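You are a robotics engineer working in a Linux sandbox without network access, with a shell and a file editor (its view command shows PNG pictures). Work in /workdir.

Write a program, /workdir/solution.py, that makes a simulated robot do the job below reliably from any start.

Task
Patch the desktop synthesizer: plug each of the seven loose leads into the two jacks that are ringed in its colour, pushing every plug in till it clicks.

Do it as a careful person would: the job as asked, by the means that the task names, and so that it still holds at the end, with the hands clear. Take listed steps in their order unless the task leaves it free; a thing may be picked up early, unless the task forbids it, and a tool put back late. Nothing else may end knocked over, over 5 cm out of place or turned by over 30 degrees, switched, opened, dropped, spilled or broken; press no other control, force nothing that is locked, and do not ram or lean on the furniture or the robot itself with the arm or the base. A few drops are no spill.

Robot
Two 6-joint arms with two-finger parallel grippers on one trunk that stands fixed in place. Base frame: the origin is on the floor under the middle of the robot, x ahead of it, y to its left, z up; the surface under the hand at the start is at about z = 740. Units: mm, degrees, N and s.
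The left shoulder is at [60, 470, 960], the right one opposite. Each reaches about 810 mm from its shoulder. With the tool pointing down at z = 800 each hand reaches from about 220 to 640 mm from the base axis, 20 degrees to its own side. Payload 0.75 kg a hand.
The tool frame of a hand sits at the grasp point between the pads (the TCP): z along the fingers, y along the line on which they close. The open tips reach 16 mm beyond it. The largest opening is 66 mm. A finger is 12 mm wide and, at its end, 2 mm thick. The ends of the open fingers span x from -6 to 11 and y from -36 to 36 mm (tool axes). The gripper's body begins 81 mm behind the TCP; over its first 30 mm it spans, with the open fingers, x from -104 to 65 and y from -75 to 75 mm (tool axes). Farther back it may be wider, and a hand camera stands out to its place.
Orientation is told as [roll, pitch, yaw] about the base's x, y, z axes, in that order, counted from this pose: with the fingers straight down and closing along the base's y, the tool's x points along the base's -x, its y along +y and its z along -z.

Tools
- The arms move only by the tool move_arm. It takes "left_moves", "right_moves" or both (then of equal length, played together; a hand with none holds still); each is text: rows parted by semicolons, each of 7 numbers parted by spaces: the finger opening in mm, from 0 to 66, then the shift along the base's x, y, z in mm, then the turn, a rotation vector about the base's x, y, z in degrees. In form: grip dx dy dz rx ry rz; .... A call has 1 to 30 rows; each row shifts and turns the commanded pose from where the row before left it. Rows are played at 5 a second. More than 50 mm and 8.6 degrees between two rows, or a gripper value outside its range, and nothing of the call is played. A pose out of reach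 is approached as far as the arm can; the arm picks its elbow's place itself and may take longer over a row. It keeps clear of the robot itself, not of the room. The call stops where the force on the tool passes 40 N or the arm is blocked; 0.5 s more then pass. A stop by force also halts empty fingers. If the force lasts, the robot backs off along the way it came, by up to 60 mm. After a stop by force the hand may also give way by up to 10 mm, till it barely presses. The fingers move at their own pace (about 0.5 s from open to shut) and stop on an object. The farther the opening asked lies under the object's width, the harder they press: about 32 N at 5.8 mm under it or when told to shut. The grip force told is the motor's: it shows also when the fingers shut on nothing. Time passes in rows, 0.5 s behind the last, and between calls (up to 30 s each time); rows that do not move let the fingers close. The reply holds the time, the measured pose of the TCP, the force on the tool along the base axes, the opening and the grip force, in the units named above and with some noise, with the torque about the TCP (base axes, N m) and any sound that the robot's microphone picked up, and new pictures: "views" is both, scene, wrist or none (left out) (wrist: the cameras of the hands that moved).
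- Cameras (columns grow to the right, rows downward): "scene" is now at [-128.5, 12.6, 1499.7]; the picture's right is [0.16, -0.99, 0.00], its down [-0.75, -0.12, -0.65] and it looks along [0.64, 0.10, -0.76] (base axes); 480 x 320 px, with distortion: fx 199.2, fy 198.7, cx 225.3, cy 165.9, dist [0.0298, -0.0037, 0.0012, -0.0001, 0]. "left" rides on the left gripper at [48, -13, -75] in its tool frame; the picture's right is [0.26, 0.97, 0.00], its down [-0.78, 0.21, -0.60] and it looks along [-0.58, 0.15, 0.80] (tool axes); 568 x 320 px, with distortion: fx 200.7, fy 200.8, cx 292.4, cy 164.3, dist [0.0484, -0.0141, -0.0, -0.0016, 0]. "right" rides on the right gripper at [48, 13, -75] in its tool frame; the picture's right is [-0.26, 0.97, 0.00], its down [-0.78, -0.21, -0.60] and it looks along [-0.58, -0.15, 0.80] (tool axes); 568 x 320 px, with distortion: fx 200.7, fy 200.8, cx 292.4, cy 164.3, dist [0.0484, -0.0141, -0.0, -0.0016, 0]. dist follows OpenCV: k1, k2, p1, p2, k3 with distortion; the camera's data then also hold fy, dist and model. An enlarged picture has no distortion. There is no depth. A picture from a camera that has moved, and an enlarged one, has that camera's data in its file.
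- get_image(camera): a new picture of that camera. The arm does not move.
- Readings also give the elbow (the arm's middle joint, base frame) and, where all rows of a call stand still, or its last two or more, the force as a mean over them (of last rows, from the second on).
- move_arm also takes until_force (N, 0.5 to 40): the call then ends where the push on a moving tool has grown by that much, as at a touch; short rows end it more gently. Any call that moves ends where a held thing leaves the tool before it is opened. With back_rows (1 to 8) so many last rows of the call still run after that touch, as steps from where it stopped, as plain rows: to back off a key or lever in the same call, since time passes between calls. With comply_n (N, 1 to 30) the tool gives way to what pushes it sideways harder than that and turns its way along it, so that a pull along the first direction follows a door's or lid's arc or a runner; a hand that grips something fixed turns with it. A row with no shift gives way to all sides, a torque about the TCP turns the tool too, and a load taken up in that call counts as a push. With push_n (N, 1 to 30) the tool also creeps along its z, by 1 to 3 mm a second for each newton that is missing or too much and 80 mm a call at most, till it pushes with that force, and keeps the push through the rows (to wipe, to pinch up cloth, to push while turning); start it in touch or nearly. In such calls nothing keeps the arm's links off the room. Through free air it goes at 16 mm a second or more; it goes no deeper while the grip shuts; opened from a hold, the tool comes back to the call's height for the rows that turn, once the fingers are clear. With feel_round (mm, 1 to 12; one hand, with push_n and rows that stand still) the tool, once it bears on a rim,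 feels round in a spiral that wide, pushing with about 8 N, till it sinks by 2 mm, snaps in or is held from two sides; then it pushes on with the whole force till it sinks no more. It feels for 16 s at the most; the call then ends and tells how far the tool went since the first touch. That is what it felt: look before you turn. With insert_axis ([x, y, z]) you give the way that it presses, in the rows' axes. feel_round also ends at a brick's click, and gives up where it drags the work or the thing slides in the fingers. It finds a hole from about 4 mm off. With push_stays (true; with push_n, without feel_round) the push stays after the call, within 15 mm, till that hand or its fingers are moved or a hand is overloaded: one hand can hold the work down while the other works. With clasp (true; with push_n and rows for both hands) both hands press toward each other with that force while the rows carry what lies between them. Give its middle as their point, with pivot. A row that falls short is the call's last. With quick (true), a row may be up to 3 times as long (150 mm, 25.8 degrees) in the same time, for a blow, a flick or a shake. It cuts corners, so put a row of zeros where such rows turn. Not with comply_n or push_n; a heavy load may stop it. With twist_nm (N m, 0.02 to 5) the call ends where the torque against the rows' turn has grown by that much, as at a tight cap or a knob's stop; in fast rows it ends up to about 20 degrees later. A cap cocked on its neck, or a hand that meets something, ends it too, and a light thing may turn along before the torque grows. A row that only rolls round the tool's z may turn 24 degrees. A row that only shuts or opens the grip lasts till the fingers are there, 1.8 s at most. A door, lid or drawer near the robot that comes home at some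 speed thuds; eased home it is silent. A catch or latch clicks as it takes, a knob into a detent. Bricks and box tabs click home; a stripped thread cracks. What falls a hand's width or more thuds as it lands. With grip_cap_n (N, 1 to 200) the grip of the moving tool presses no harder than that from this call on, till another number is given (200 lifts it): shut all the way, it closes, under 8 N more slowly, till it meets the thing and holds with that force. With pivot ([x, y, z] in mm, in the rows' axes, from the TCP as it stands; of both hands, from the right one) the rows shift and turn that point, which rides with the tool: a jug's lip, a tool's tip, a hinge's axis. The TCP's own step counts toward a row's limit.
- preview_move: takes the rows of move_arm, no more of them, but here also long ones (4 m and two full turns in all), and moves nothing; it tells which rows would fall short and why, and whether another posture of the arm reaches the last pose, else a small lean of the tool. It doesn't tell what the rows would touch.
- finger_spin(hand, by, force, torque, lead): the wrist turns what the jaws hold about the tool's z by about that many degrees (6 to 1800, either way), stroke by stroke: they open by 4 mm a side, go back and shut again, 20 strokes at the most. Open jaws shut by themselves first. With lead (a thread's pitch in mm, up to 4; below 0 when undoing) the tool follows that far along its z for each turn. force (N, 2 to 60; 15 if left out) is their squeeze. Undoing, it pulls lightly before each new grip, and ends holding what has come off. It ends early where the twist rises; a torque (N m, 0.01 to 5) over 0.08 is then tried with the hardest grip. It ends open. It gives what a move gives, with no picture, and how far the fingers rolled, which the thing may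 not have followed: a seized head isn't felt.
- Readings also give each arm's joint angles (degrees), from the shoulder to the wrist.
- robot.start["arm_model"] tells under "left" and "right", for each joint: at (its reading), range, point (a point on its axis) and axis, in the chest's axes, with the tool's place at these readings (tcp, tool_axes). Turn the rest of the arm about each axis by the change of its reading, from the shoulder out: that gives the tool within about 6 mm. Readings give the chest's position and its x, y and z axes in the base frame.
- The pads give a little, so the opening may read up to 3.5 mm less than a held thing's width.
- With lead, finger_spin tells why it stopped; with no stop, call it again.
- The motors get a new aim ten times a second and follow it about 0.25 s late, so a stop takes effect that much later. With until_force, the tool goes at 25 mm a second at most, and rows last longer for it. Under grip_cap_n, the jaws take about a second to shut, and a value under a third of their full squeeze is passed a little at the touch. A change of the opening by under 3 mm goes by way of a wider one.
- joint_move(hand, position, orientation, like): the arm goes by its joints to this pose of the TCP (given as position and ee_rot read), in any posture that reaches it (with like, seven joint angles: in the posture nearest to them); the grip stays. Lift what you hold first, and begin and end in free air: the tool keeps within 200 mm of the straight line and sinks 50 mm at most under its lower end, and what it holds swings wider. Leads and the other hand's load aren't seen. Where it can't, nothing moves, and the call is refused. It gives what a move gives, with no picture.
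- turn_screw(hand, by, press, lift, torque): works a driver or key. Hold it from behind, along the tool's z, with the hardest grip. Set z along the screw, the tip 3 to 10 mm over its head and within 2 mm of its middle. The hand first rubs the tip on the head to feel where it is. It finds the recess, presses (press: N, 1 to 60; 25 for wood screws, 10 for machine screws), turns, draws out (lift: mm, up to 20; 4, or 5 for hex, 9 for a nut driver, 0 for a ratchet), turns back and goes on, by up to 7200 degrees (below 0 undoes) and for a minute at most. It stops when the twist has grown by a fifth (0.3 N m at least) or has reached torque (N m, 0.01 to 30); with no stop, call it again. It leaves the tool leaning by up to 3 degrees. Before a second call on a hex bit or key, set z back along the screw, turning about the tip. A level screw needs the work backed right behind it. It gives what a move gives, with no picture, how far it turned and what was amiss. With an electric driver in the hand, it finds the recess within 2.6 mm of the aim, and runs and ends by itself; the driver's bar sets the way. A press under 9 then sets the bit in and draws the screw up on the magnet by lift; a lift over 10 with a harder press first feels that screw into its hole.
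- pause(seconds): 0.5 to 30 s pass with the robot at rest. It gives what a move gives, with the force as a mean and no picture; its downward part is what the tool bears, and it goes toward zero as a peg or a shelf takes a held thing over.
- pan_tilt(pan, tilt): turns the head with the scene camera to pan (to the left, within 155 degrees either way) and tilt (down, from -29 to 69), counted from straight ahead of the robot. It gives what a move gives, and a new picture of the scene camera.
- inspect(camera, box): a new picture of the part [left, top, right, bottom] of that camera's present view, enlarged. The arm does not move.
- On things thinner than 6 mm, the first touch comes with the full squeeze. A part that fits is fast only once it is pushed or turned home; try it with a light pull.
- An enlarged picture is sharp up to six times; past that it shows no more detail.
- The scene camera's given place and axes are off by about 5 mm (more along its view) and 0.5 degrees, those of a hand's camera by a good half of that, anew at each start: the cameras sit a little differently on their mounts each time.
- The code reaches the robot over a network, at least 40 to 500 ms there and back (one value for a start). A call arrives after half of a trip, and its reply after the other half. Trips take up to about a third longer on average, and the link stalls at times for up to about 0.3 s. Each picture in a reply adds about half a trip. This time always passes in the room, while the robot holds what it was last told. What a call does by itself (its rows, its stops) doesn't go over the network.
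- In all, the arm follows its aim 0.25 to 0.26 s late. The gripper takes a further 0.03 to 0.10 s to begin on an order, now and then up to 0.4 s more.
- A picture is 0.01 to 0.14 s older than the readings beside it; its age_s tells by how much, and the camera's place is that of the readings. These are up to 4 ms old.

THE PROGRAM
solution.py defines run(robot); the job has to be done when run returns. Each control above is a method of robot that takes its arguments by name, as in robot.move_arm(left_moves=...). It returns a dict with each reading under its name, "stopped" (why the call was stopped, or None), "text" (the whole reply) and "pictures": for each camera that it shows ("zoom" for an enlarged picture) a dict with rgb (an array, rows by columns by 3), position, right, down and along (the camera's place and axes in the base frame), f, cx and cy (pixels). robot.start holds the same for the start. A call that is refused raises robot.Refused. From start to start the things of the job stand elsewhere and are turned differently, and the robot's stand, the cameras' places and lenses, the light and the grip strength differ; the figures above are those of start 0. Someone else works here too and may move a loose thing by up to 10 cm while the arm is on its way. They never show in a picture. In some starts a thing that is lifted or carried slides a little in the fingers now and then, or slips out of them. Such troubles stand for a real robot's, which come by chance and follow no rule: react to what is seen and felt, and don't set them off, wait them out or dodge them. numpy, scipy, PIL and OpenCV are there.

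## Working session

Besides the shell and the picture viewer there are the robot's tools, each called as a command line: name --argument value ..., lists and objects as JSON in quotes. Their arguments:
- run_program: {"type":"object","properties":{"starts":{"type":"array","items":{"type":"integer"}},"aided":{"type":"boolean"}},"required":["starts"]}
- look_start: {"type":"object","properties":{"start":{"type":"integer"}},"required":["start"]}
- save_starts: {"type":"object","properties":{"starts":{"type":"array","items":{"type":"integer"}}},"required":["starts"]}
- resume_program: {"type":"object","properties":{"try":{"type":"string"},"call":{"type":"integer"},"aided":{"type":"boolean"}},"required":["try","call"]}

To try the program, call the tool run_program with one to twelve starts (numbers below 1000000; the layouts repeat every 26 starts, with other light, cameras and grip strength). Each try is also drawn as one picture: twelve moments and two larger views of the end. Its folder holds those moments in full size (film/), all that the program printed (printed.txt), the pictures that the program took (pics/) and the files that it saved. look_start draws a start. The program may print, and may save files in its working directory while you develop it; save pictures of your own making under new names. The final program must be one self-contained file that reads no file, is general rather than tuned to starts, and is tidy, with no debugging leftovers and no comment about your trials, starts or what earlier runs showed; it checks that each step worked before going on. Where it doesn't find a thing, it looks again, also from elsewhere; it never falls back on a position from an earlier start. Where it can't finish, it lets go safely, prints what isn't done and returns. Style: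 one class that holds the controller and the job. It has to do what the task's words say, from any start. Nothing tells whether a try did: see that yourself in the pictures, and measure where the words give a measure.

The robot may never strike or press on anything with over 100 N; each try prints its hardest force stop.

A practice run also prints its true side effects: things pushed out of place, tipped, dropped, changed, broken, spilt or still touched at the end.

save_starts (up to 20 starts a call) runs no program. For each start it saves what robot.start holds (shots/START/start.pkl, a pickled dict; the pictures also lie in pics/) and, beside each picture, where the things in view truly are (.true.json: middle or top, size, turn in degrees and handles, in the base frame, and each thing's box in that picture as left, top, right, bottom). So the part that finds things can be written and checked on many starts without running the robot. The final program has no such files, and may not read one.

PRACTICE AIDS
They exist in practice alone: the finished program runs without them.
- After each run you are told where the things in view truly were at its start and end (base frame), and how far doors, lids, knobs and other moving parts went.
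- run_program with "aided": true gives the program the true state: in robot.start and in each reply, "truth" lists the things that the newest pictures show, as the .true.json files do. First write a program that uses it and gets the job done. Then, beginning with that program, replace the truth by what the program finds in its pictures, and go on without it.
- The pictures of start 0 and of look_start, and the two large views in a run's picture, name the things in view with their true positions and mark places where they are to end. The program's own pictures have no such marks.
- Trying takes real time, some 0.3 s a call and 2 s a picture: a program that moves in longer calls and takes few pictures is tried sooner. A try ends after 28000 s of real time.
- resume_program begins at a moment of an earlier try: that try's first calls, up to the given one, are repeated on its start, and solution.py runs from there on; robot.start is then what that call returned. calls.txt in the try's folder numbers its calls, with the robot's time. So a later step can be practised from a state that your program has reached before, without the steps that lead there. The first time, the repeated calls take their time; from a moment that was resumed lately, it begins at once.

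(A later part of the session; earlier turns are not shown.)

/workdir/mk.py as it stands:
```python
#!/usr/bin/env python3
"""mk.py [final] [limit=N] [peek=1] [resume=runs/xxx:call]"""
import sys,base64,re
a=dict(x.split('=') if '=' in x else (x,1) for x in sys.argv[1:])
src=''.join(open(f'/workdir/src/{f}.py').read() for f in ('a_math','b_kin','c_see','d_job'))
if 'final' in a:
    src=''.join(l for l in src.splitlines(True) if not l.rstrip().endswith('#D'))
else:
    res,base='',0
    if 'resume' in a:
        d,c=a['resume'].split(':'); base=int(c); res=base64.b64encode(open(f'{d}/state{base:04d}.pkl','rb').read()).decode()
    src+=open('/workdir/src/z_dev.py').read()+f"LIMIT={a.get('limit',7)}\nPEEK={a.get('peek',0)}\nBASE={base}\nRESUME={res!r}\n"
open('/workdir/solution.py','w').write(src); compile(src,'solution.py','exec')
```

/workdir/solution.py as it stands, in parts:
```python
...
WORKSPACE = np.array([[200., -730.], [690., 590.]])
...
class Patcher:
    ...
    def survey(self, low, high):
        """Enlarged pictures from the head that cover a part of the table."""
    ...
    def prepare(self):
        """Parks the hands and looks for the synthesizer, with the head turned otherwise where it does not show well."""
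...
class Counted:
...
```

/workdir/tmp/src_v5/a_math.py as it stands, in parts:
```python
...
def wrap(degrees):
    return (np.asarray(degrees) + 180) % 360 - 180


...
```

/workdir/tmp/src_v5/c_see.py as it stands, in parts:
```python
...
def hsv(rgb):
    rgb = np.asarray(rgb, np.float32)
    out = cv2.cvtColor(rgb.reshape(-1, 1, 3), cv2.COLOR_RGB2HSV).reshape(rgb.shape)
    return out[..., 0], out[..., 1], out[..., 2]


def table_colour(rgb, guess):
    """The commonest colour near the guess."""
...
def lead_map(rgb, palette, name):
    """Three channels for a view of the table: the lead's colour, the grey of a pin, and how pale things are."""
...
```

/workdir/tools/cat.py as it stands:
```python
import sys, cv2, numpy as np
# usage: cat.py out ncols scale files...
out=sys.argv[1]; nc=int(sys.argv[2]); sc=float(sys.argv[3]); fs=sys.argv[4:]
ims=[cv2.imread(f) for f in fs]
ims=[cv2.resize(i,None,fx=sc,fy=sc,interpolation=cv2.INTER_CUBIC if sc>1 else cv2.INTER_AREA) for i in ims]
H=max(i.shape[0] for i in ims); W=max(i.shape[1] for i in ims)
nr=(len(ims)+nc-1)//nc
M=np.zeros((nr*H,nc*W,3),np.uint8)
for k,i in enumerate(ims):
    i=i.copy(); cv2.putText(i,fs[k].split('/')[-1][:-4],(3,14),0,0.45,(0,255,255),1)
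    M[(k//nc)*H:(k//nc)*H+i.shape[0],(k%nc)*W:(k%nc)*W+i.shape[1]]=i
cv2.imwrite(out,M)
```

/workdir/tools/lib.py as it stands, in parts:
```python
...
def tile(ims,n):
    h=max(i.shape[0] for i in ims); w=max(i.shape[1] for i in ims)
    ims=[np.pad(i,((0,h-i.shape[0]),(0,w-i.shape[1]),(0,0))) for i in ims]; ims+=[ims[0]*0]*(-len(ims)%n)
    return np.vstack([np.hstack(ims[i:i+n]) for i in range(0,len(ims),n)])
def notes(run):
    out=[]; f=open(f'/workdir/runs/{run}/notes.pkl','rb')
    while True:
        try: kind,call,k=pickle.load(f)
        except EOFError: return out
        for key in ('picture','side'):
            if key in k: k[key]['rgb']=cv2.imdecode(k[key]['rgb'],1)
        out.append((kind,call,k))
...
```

```bash
cd /workdir/runs; ls 029_start31/*.jpg 029_start45/*.jpg | tr '\n' ' '; python3 ../tools/cat.py /workdir/tmp/a.png 2 0.75 029_start31/v0023.jpg 029_start31/v0032.jpg 029_start31/s0015.jpg 029_start45/s0017.jpg; sed 's/array(//g' 029_start29/out.txt | grep -A45 "LOOK seated" | cut -c1-160 | grep -v panel
```

```text
029_start31/s0015.jpg 029_start31/v0020.jpg 029_start31/v0023.jpg 029_start31/v0032.jpg 029_start45/s0017.jpg 029_start45/v0030.jpg 029_start45/v0033.jpg  112   LOOK seated held [ 360.9  470.  1034.2] want [371.2 157.8 740. ] truth [([383.,  98., 745.]), -5.0, 90), ([480., -61., 792.]), -58.0, 1)]
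 118   track [-0.1 -0.   0. ] [ 0.  0. -0.] 519
 118   EMPTY []
 120     miss [1.6 0.7 1.3] [-59.4  39.5  79.6  58.8  27.4 -76.5] [-5.1, 8.3, 2.0]
 121    tip [-35.8   7.3  59.5] slant 2.01
 122     miss [ 1.7  1.1 -0.6] [-57.3  46.9  73.3  56.1  27.3 -74.7] [-5.9, 9.3, 3.0]
 123    tip [-11.2   8.2  17. ] slant 0.1
 124     miss [1.  0.3 1.1] [-56.7  52.5  68.6  57.5  26.3 -75.8] [-4.8, 8.3, 4.5]
 125    tip [ -0.3   0.5 -13.3] slant 0.08
 126    gap 9.4
 127    tip [  0.    0.1 -12.9] slant 0.13
 128     miss [-0.1  0.7 -3.4] [-56.6  52.3  68.9  57.9  25.9 -76. ] [7.7, -10.1, -5.8]
 129    tip [ -0.5   0.5 -12.9] slant 0.06
 130     miss [-0.4  0.8 -6.8] [-56.7  52.3  68.9  57.6  26.  -75.6] [7.5, -9.1, -8.4]
 131    tip [ -0.7   0.6 -12.9] slant 0.25
 132     miss [ -0.9   0.8 -10.3] [-56.7  52.3  68.9  57.1  26.2 -74.8] [6.3, -5.1, -8.8]
 133    tip [ -1.3   0.9 -12.7] slant 0.57
 134     miss [ -1.4   0.9 -13.6] [-56.7  52.2  68.7  55.8  26.3 -73.5] [4.1, -4.8, -10.3]
 135    tip [ -1.7   1.1 -12.5] slant 0.83
 136     miss [ -2.    0.8 -16.6] [-56.7  52.1  68.7  54.8  26.4 -72.5] [9.6, -12.3, -12.3]
 137    tip [ -1.9   1.3 -12.1] slant 1.11
 138     miss [ -4.    1.4 -20. ] [-56.8  51.9  68.7  53.5  26.9 -71.1] [10.8, -16.0, -13.7]
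 139    tip [ -2.5   1.8 -11.8] slant 1.64
 140     miss [ -5.3   2.  -23.1] [-56.9  51.7  69.   53.6  27.2 -72. ] [5.6, -10.9, -11.7]
 141    tip [ -2.6   1.8 -11.4] slant 1.61
 142     miss [ -5.9   2.2 -26. ] [-56.9  51.6  68.7  52.1  27.6 -70.2] [5.1, -8.5, -17.4]
 142 TEXT time: 174.6 | left_position: [478.7, -39.0, 809.6] | left_ee_rot: [0.7, -46.1, -27.4] | left_ft_force: [5.1, -8.5, -17.4] | left_wrist_torque: [-0.24,
TROUBLE the hand is held back
 148   track [-2.7  1.9  0. ] [-0.   0.  -1.1] 120
 154   track [-2.6  2.   0. ] [ 0.   0.  -1.1] 122
 154   EMPTY []
 154 == end t=174.6 real=969 seated=[15]
```

View /workdir/tmp/a.png

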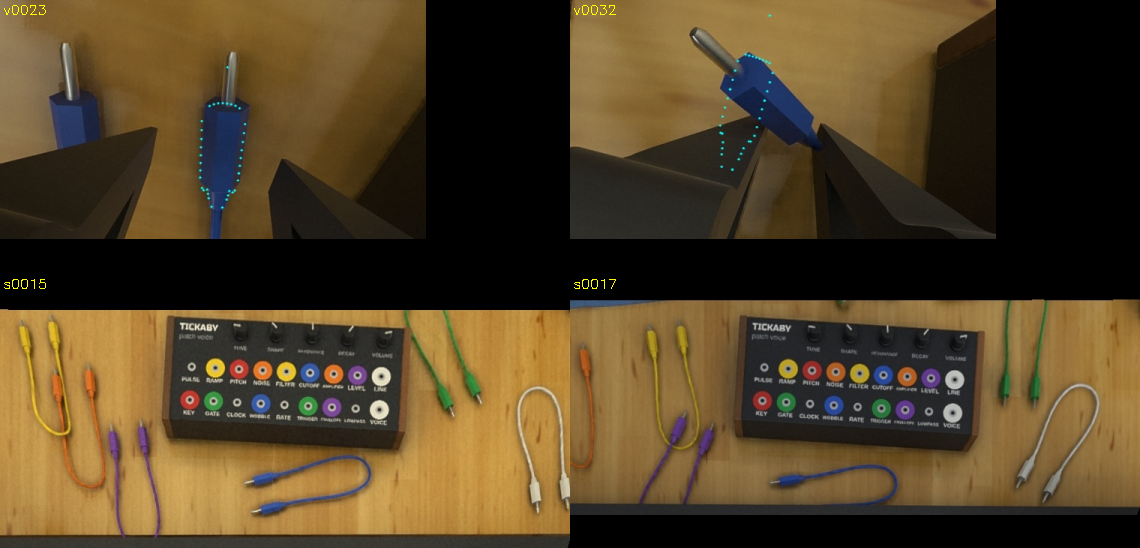

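```bash
cd /workdir/runs; ls 028_start31/v03[6-9]*.jpg 028_start31/v04[0-3]*.jpg 028_start31/v12*.jpg| tr '\n' ' '; python3 ../tools/cat.py /workdir/tmp/a.png 3 0.6 028_start31/v0370.jpg 028_start31/v0373.jpg 028_start31/v0389.jpg 028_start31/v0392.jpg 028_start31/v0415.jpg 028_start31/v0418.jpg; cat 02[4-8]_start*/out.txt | grep " spot " | sed 's/.*agree \([0-9.]*\).*/\1/' | sort -n | head -40 | tr '\n' ' '; cat 02[4-8]_start*/out.txt | grep -c " spot "; echo; grep -n "push\|heard\|STOP\|PLAN" 028_start29/out.txt | sed -n '/jack 13/,/jack 6/p' | cut -c1-120;  grep -n "push\|heard\|STOP\|PLAN" 028_start37/out.txt | sed -n '/jack 5 /,/jack 1 /p' | cut -c1-120; grep -n "push\|heard\|STOP\|PLAN" 028_start31/out.txt | sed -n '/jack 15 /,/jack None/p' | cut -c1-120 | head -12
```

```text
028_start31/v0370.jpg 028_start31/v0373.jpg 028_start31/v0389.jpg 028_start31/v0392.jpg 028_start31/v0415.jpg 028_start31/v0418.jpg 028_start31/v0434.jpg 028_start31/v0437.jpg 028_start31/v1244.jpg 028_start31/v1260.jpg 028_start31/v1283.jpg 028_start31/v1299.jpg 0.14 0.2 0.27 0.29 0.33 0.42 0.49 0.49 0.52 0.55 0.57 0.58 0.58 0.58 0.58 0.59 0.6 0.6 0.61 0.61 0.62 0.62 0.62 0.63 0.66 0.68 0.69 0.69 0.69 0.7 0.7 0.71 0.71 0.72 0.72 0.72 0.73 0.73 0.73 0.73 639

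213: 222  PLAN 2.73 left (422,276)@90 [ 40. 180.   0. -24.] jack 13 | pick 0.7 trail 0.0 seat [2.  2.3]
236: 242    push 7 0 [-2.1 -2.6  0. ] [-2.8, 6.0, 14.9]
237: 243    push 11 0 [-2.4 -2.5 -0.1] [0.9, -1.2, 19.7]
250: 252    push 7 0 [-1.  -1.7 -0. ] [4.3, -7.8, 14.9]
251: 253    push 11 0 [-1.   0.7 -7.9] [6.6, -3.9, 13.5]
252: 254    push 15 0 [ -1.    0.8 -10.8] [3.7, -1.5, 22.1]
253: 255    heard snap move_arm
254: 255    push 20 0 [ -1.4   0.5 -11.3] [-1.6, 8.2, 32.0]
255: 256    push 20 5 [ -1.5   0.4 -11.3] [-2.7, 12.2, 31.3]
261: 266  PLAN 2.67 left (454,228)@0 [ 40. 180.   0.   0.] jack 6 | pick 0.0 trail 1.6 seat [1.1 1.3]
732: 770  PLAN 4.41 right (430,-200)@-170 [  0. 180.  12.  12.] jack 5 via (303,-252)@-86 [  0. 180.   0.   0.] HANG | p
787: 822    push 7 0 [-0.8  0.4 -7.9] [2.6, 3.7, 6.0]
788: 823    heard snap move_arm
789: 823    push 11 0 [ -2.2   0.5 -13. ] [0.9, 0.4, 15.6]
790: 824    push 15 0 [ -2.    0.1 -13.9] [-2.4, -4.7, 22.6]
796: 833  PLAN 1.48 right (308,-134)@-90 [ 35. 180.  12.   0.] jack 1 | pick 0.2 trail 0.0 seat [1.1 1.3]
151: 319  PLAN 6.25 left (396,192)@50 [  0. 180.   0.  12.] jack 15 via (291,107)@87 [  0. 180.   0.   0.]  | pick 2.8 r
182: 347    push 7 0 [ 0.4  0.7 -3.3] [-1.4, 3.4, 11.5]
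183: 348    push 11 0 [ 1.1  0.9 -4.7] [2.2, 0.0, 14.4]
184: 349    push 15 0 [-0.4  1.  -9.5] [2.1, -2.8, 16.7]
185: 350    push 20 0 [ -1.7   0.8 -11.6] [1.1, -2.4, 25.4]
186: 351    heard snap move_arm
187: 351    push 20 5 [ -7.2  -0.7 -13.2] [-3.8, 9.4, 27.5]
188: 352    push 20 -5 [ -4.4   0.1 -13.9] [0.9, -2.7, 28.9]
195: 366  PLAN 10.71 left (320,87)@100 [-25.   0. -12.  24.] jack None via (300,282)@87 [-25.   0.   0.   0.] HANG | pic
```

View /workdir/tmp/a.png

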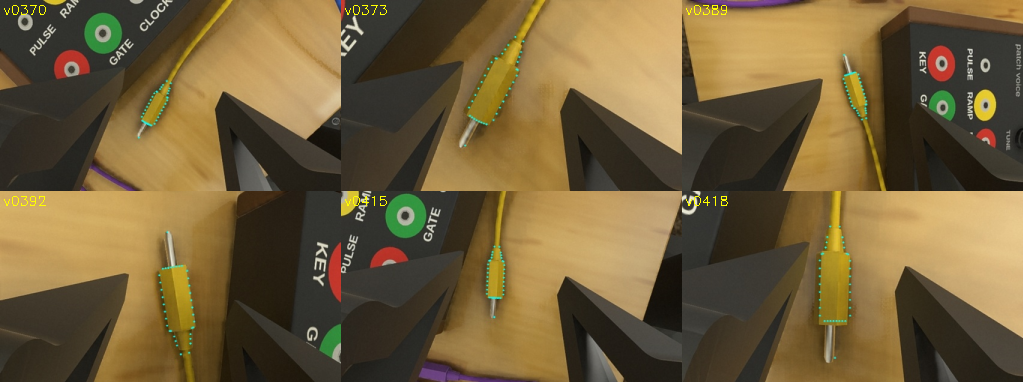

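```bash
cd /workdir; cat > tools/t_yel.py <<'E'
exec(open('/workdir/tools/lib.py').read())
ims=[]
for run in sys.argv[1:]:
  for kind,call,k in notes(run):
    if kind!='spot' or k['name'] not in ('yellow','orange'): continue
    pic=k['picture']; pal=k['palette']; name=k['name']
    cast=table_colour(pic['rgb'],pal['table'])/pal['table']
    m=lead_map(pic['rgb'],pal,name)[...,0]
    H,S,V=hsv(cv2.GaussianBlur(pic['rgb'].astype(np.float32),(0,0),2))
    own=hsv(pal[name]*cast); tab=hsv(pal['table']*cast)
    sel=(S>0.5*(own[1]+tab[1]))&(abs(wrap(H-own[0]))<14)&(V>40)
    sel=cv2.erode(sel.astype(np.uint8),np.ones((9,9)))>0
    print(run,call,name,'ring',np.array(own),'table',np.array(tab),'orange',hsv(pal['orange']*cast)[0].round(),'| plug',(np.percentile(H[sel],[10,50,90]),np.percentile(S[sel],[10,50,90])) if sel.any() else None)
    if run.endswith('31') and call in (370,373,392,418,1244,1260): ims+=[cv2.resize(x,None,fx=.5,fy=.5) for x in (pic['rgb'][:,:,::-1],np.dstack([m*255]*3).astype(np.uint8),np.dstack([np.clip((H-25)*10,0,255)]*3).astype(np.uint8),np.dstack([S*255]*3).astype(np.uint8))]
cv2.imwrite('tmp/a.png',tile(ims,4))
E
python3 tools/t_yel.py 028_start31 028_start29 028_start45 026_start9 | sed 's/array(//g' | cut -c1-170
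```

```text
028_start31 216 orange ring [ 29.48   0.76 176.16] table [ 37.06   0.6  169.  ] orange 29.0 | plug ([25.16, 36.5 , 37.9 ]), [0.69, 0.73, 0.85]))
028_start31 219 orange ring [ 29.72   0.75 190.75] table [ 37.43   0.6  183.  ] orange 30.0 | plug ([24.46, 25.07, 32.34]), [0.79, 0.82, 0.88]))
028_start31 279 orange ring [ 30.     0.78 149.06] table [ 37.83   0.64 143.  ] orange 30.0 | plug ([35.83, 36.29, 37.35]), [0.72, 0.74, 0.77]))
028_start31 323 orange ring [ 29.85   0.76 188.67] table [ 37.64   0.61 181.  ] orange 30.0 | plug ([29.78, 36.55, 38.42]), [0.69, 0.71, 0.79]))
028_start31 326 orange ring [ 29.11   0.79 162.61] table [ 36.47   0.65 156.  ] orange 29.0 | plug ([25.15, 34.7 , 36.27]), [0.75, 0.78, 0.87]))
028_start31 334 orange ring [ 30.45   0.73 191.8 ] table [ 38.65   0.57 184.  ] orange 30.0 | plug ([24.39, 34.32, 38.17]), [0.67, 0.72, 0.86]))
028_start31 370 yellow ring [ 58.67   0.66 192.2 ] table [ 38.02   0.56 180.  ] orange 30.0 | plug ([47.23, 47.49, 47.76]), [0.79, 0.8 , 0.85]))
028_start31 373 yellow ring [ 60.59   0.62 193.39] table [ 38.06   0.52 180.  ] orange 30.0 | plug ([46.94, 47.26, 47.51]), [0.76, 0.78, 0.78]))
028_start31 389 yellow ring [ 58.11   0.67 197.54] table [ 38.13   0.58 185.  ] orange 30.0 | plug ([46.99, 47.75, 50.61]), [0.8 , 0.82, 0.86]))
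028_start31 392 yellow ring [ 59.76   0.64 207.15] table [ 38.08   0.54 194.  ] orange 30.0 | plug ([46.64, 47.72, 47.94]), [0.81, 0.83, 0.87]))
028_start31 415 yellow ring [ 58.65   0.66 181.53] table [ 38.35   0.57 170.  ] orange 30.0 | plug ([47.19, 47.78, 51.74]), [0.76, 0.81, 0.87]))
028_start31 418 yellow ring [ 62.27   0.6  218.56] table [ 38.35   0.49 200.  ] orange 30.0 | plug None
028_start31 434 yellow ring [ 57.89   0.67 180.46] table [ 38.18   0.59 169.  ] orange 30.0 | plug ([46.97, 47.69, 50.59]), [0.81, 0.83, 0.87]))
028_start31 437 yellow ring [ 60.11   0.63 210.61] table [ 38.29   0.53 197.  ] orange 30.0 | plug ([47.47, 47.83, 48.  ]), [0.81, 0.83, 0.87]))
028_start31 1244 yellow ring [ 58.37   0.66 179.39] table [ 37.89   0.57 168.  ] orange 30.0 | plug ([47.21, 47.51, 47.76]), [0.79, 0.81, 0.86]))
028_start31 1260 yellow ring [ 58.57   0.67 191.14] table [ 38.45   0.58 179.  ] orange 30.0 | plug ([46.98, 47.73, 49.27]), [0.81, 0.84, 0.87]))
028_start31 1283 yellow ring [ 58.65   0.67 176.19] table [ 38.75   0.58 165.  ] orange 31.0 | plug ([46.98, 47.64, 47.94]), [0.83, 0.85, 0.88]))
028_start31 1299 yellow ring [ 58.36   0.66 205.02] table [ 37.78   0.56 192.  ] orange 30.0 | plug ([47.2 , 47.54, 47.68]), [0.78, 0.8 , 0.86]))
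028_start29 104 orange ring [ 26.51   0.83 202.14] table [ 34.76   0.67 187.  ] orange 27.0 | plug ([23.29, 24.14, 32.08]), [0.78, 0.85, 0.89]))
028_start29 107 orange ring [ 26.61   0.82 210.79] table [ 34.88   0.66 195.  ] orange 27.0 | plug ([22.56, 23.34, 32.71]), [0.77, 0.84, 0.9 ]))
028_start29 122 orange ring [ 26.38   0.83 223.76] table [ 34.53   0.67 207.  ] orange 26.0 | plug ([21.47, 22.71, 23.59]), [0.8 , 0.87, 0.91]))
028_start29 151 orange ring [ 26.47   0.82 220.52] table [ 34.67   0.66 204.  ] orange 26.0 | plug ([23.8 , 24.18, 31.37]), [0.77, 0.86, 0.87]))
028_start29 154 orange ring [ 26.86   0.82 201.06] table [ 35.32   0.67 186.  ] orange 27.0 | plug ([23.22, 23.69, 28.43]), [0.82, 0.87, 0.88]))
028_start29 163 orange ring [ 26.8    0.82 193.5 ] table [ 35.17   0.65 179.  ] orange 27.0 | plug ([21.77, 24.06, 32.27]), [0.77, 0.82, 0.91]))
028_start29 192 yellow ring [ 47.37   0.77 224.92] table [ 34.78   0.68 203.  ] orange 27.0 | plug ([39.3 , 44.56, 45.54]), [0.83, 0.86, 0.9 ]))
028_start29 195 yellow ring [ 47.08   0.76 203.87] table [ 34.35   0.67 184.  ] orange 26.0 | plug ([34.49, 43.63, 45.02]), [0.74, 0.85, 0.91]))
028_start29 226 yellow ring [ 48.36   0.76 230.46] table [ 35.57   0.67 208.  ] orange 27.0 | plug ([43.58, 44.97, 45.4 ]), [0.85, 0.87, 0.9 ]))
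028_start29 229 yellow ring [ 47.98   0.75 220.49] table [ 34.81   0.66 199.  ] orange 27.0 | plug ([36.2 , 44.05, 44.63]), [0.82, 0.86, 0.9 ]))
028_start45 218 orange ring [ 25.9    0.81 235.41] table [ 36.6   0.6 168. ] orange 26.0 | plug ([23.52, 24.1 , 25.28]), [0.8 , 0.83, 0.86]))
028_start45 221 orange ring [ 25.36   0.8  248.03] table [ 35.53   0.58 177.  ] orange 25.0 | plug ([23.3 , 23.93, 24.73]), [0.79, 0.81, 0.86]))
028_start45 246 orange ring [ 26.05   0.8  229.81] table [ 36.88   0.59 164.  ] orange 26.0 | plug ([24.08, 24.82, 34.34]), [0.71, 0.82, 0.85]))
028_start45 249 orange ring [ 25.26   0.81 224.2 ] table [ 35.37   0.59 160.  ] orange 25.0 | plug ([23.01, 24.03, 25.14]), [0.81, 0.82, 0.87]))
028_start45 257 orange ring [ 26.08   0.76 221.4 ] table [ 36.92   0.49 158.  ] orange 26.0 | plug ([23.42, 37.42, 38.14]), [0.64, 0.67, 0.83]))
028_start45 284 yellow ring [ 51.03   0.77 250.54] table [ 36.23   0.59 179.  ] orange 26.0 | plug ([46.29, 47.7 , 48.29]), [0.79, 0.81, 0.85]))
028_start45 287 yellow ring [ 50.91   0.77 232.35] table [ 35.62   0.58 166.  ] orange 25.0 | plug ([45.62, 47.75, 48.11]), [0.8 , 0.81, 0.86]))
028_start45 320 yellow ring [ 51.9    0.77 261.74] table [ 37.09   0.59 187.  ] orange 26.0 | plug ([46.1 , 47.43, 48.11]), [0.79, 0.82, 0.87]))
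028_start45 323 yellow ring [ 51.17   0.77 216.95] table [ 36.     0.58 155.  ] orange 26.0 | plug ([39.57, 46.34, 48.05]), [0.79, 0.83, 0.88]))
026_start9 106 orange ring [ 25.66   0.83 161.  ] table [ 34.88   0.63 137.  ] orange 26.0 | plug ([23.61, 24.03, 24.82]), [0.83, 0.85, 0.9 ]))
026_start9 109 orange ring [ 25.2    0.83 137.49] table [ 34.05   0.63 117.  ] orange 25.0 | plug ([23.04, 23.79, 25.22]), [0.82, 0.86, 0.91]))
026_start9 120 orange ring [ 25.24   0.81 156.3 ] table [ 33.85   0.59 133.  ] orange 25.0 | plug ([21.58, 22.16, 24.33]), [0.75, 0.79, 0.89]))
026_start9 215 orange ring [ 25.31   0.84 133.97] table [ 34.4    0.66 114.  ] orange 25.0 | plug ([23.4 , 25.34, 35.09]), [0.78, 0.88, 0.92]))
026_start9 218 orange ring [ 25.93   0.84 128.09] table [ 35.49   0.65 109.  ] orange 26.0 | plug ([23.21, 24.35, 35.15]), [0.77, 0.88, 0.93]))
026_start9 226 orange ring [ 24.94   0.82 152.77] table [ 33.42   0.61 130.  ] orange 25.0 | plug ([21.69, 22.69, 28.74]), [0.8 , 0.87, 0.94]))
026_start9 254 orange ring [ 25.51   0.83 145.72] table [ 34.62   0.63 124.  ] orange 26.0 | plug ([23.1 , 27.8 , 36.57]), [0.75, 0.8 , 0.9 ]))
026_start9 257 orange ring [ 25.65   0.83 138.67] table [ 34.86   0.63 118.  ] orange 26.0 | plug ([24.19, 34.93, 36.43]), [0.75, 0.78, 0.89]))
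026_start9 266 orange ring [ 25.8    0.82 124.57] table [ 35.08   0.61 106.  ] orange 26.0 | plug ([22.85, 36.33, 37.06]), [0.73, 0.76, 0.91]))
026_start9 314 yellow ring [ 50.58   0.84 156.92] table [ 35.42   0.63 132.  ] orange 26.0 | plug ([43.36, 45.82, 47.47]), [0.85, 0.87, 0.9 ]))
026_start9 317 yellow ring [ 51.     0.83 141.46] table [ 35.68   0.62 119.  ] orange 26.0 | plug ([44.04, 46.37, 47.24]), [0.85, 0.86, 0.91]))
026_start9 344 yellow ring [ 50.44   0.84 160.48] table [ 35.29   0.63 135.  ] orange 26.0 | plug ([44.98, 46.34, 47.41]), [0.83, 0.85, 0.9 ]))
026_start9 347 yellow ring [ 50.58   0.84 152.16] table [ 35.56   0.63 128.  ] orange 26.0 | plug ([40.92, 45.4 , 46.99]), [0.8 , 0.85, 0.91]))
026_start9 355 yellow ring [ 50.81   0.83 140.28] table [ 35.34   0.62 118.  ] orange 26.0 | plug ([38.4 , 45.57, 46.28]), [0.81, 0.85, 0.92]))
```

View /workdir/tmp/a.png

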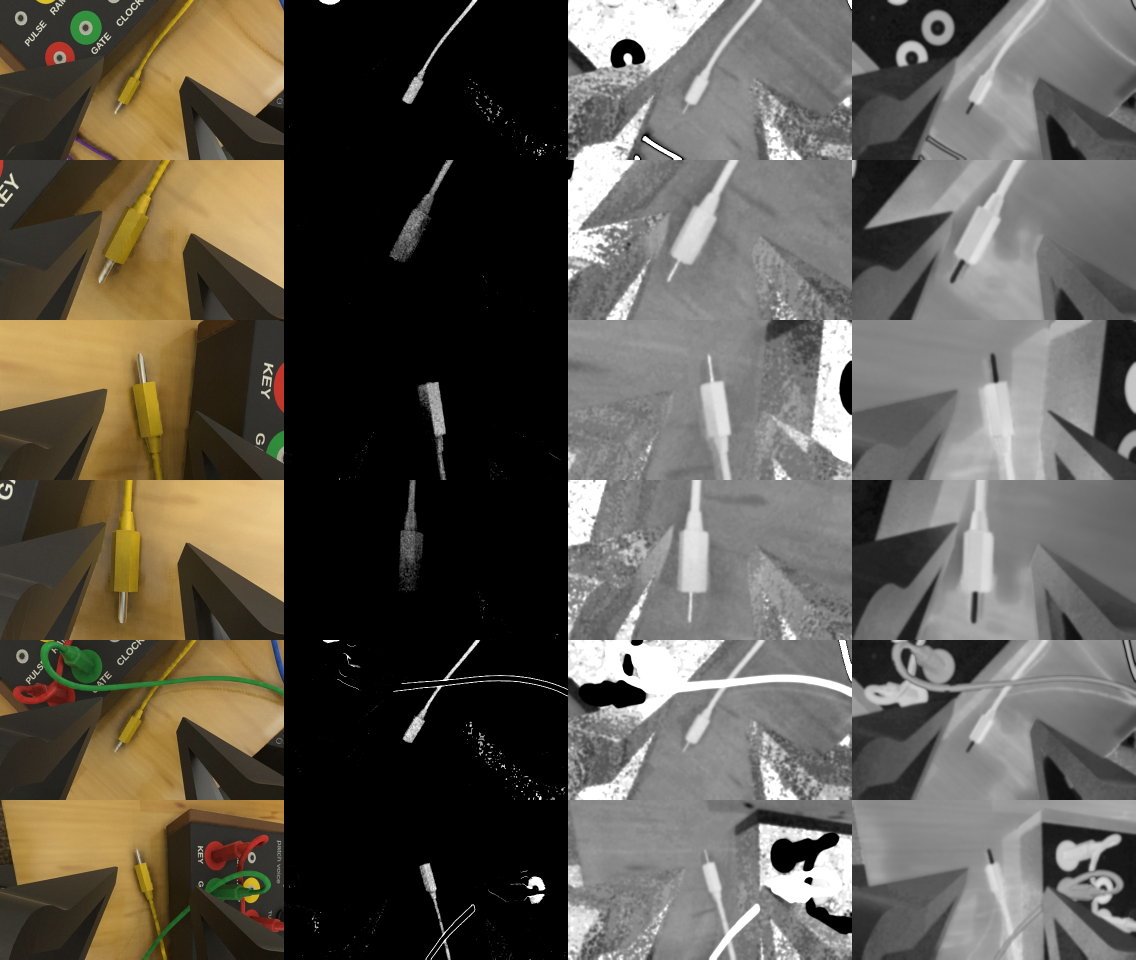

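```bash
cd /workdir; cat > exp/e30.py <<'E'

class Exp(Patcher):
    def calibrate(self, hand): pass
    def run(self):
        self.prepare()
        tiles, truth = [], []
        enlarge = self.enlarge
        def grab(camera, corner, size):
            reply = self.robot.inspect(camera=camera, box=np.r_[corner, corner + size].astype(int).tolist())
            truth.extend(reply.get('truth', []))
            return dict(reply['pictures']['zoom'])
        self.enlarge = grab
        tiles = self.survey(*WORKSPACE)
        pickle.dump({'scene': dict(self.scene), 'tiles': tiles, 'truth': truth, 'start': {k: ({c: dict(p) for c, p in v.items()} if k == 'pictures' else v) for k, v in self.robot.start.items()}}, open('survey.pkl', 'wb'))

def run(robot):
    robot = Counted(robot)
    Exp(robot).run()
E
./mk.py && cat exp/e30.py >> solution.py
```

```text
(no output)
```

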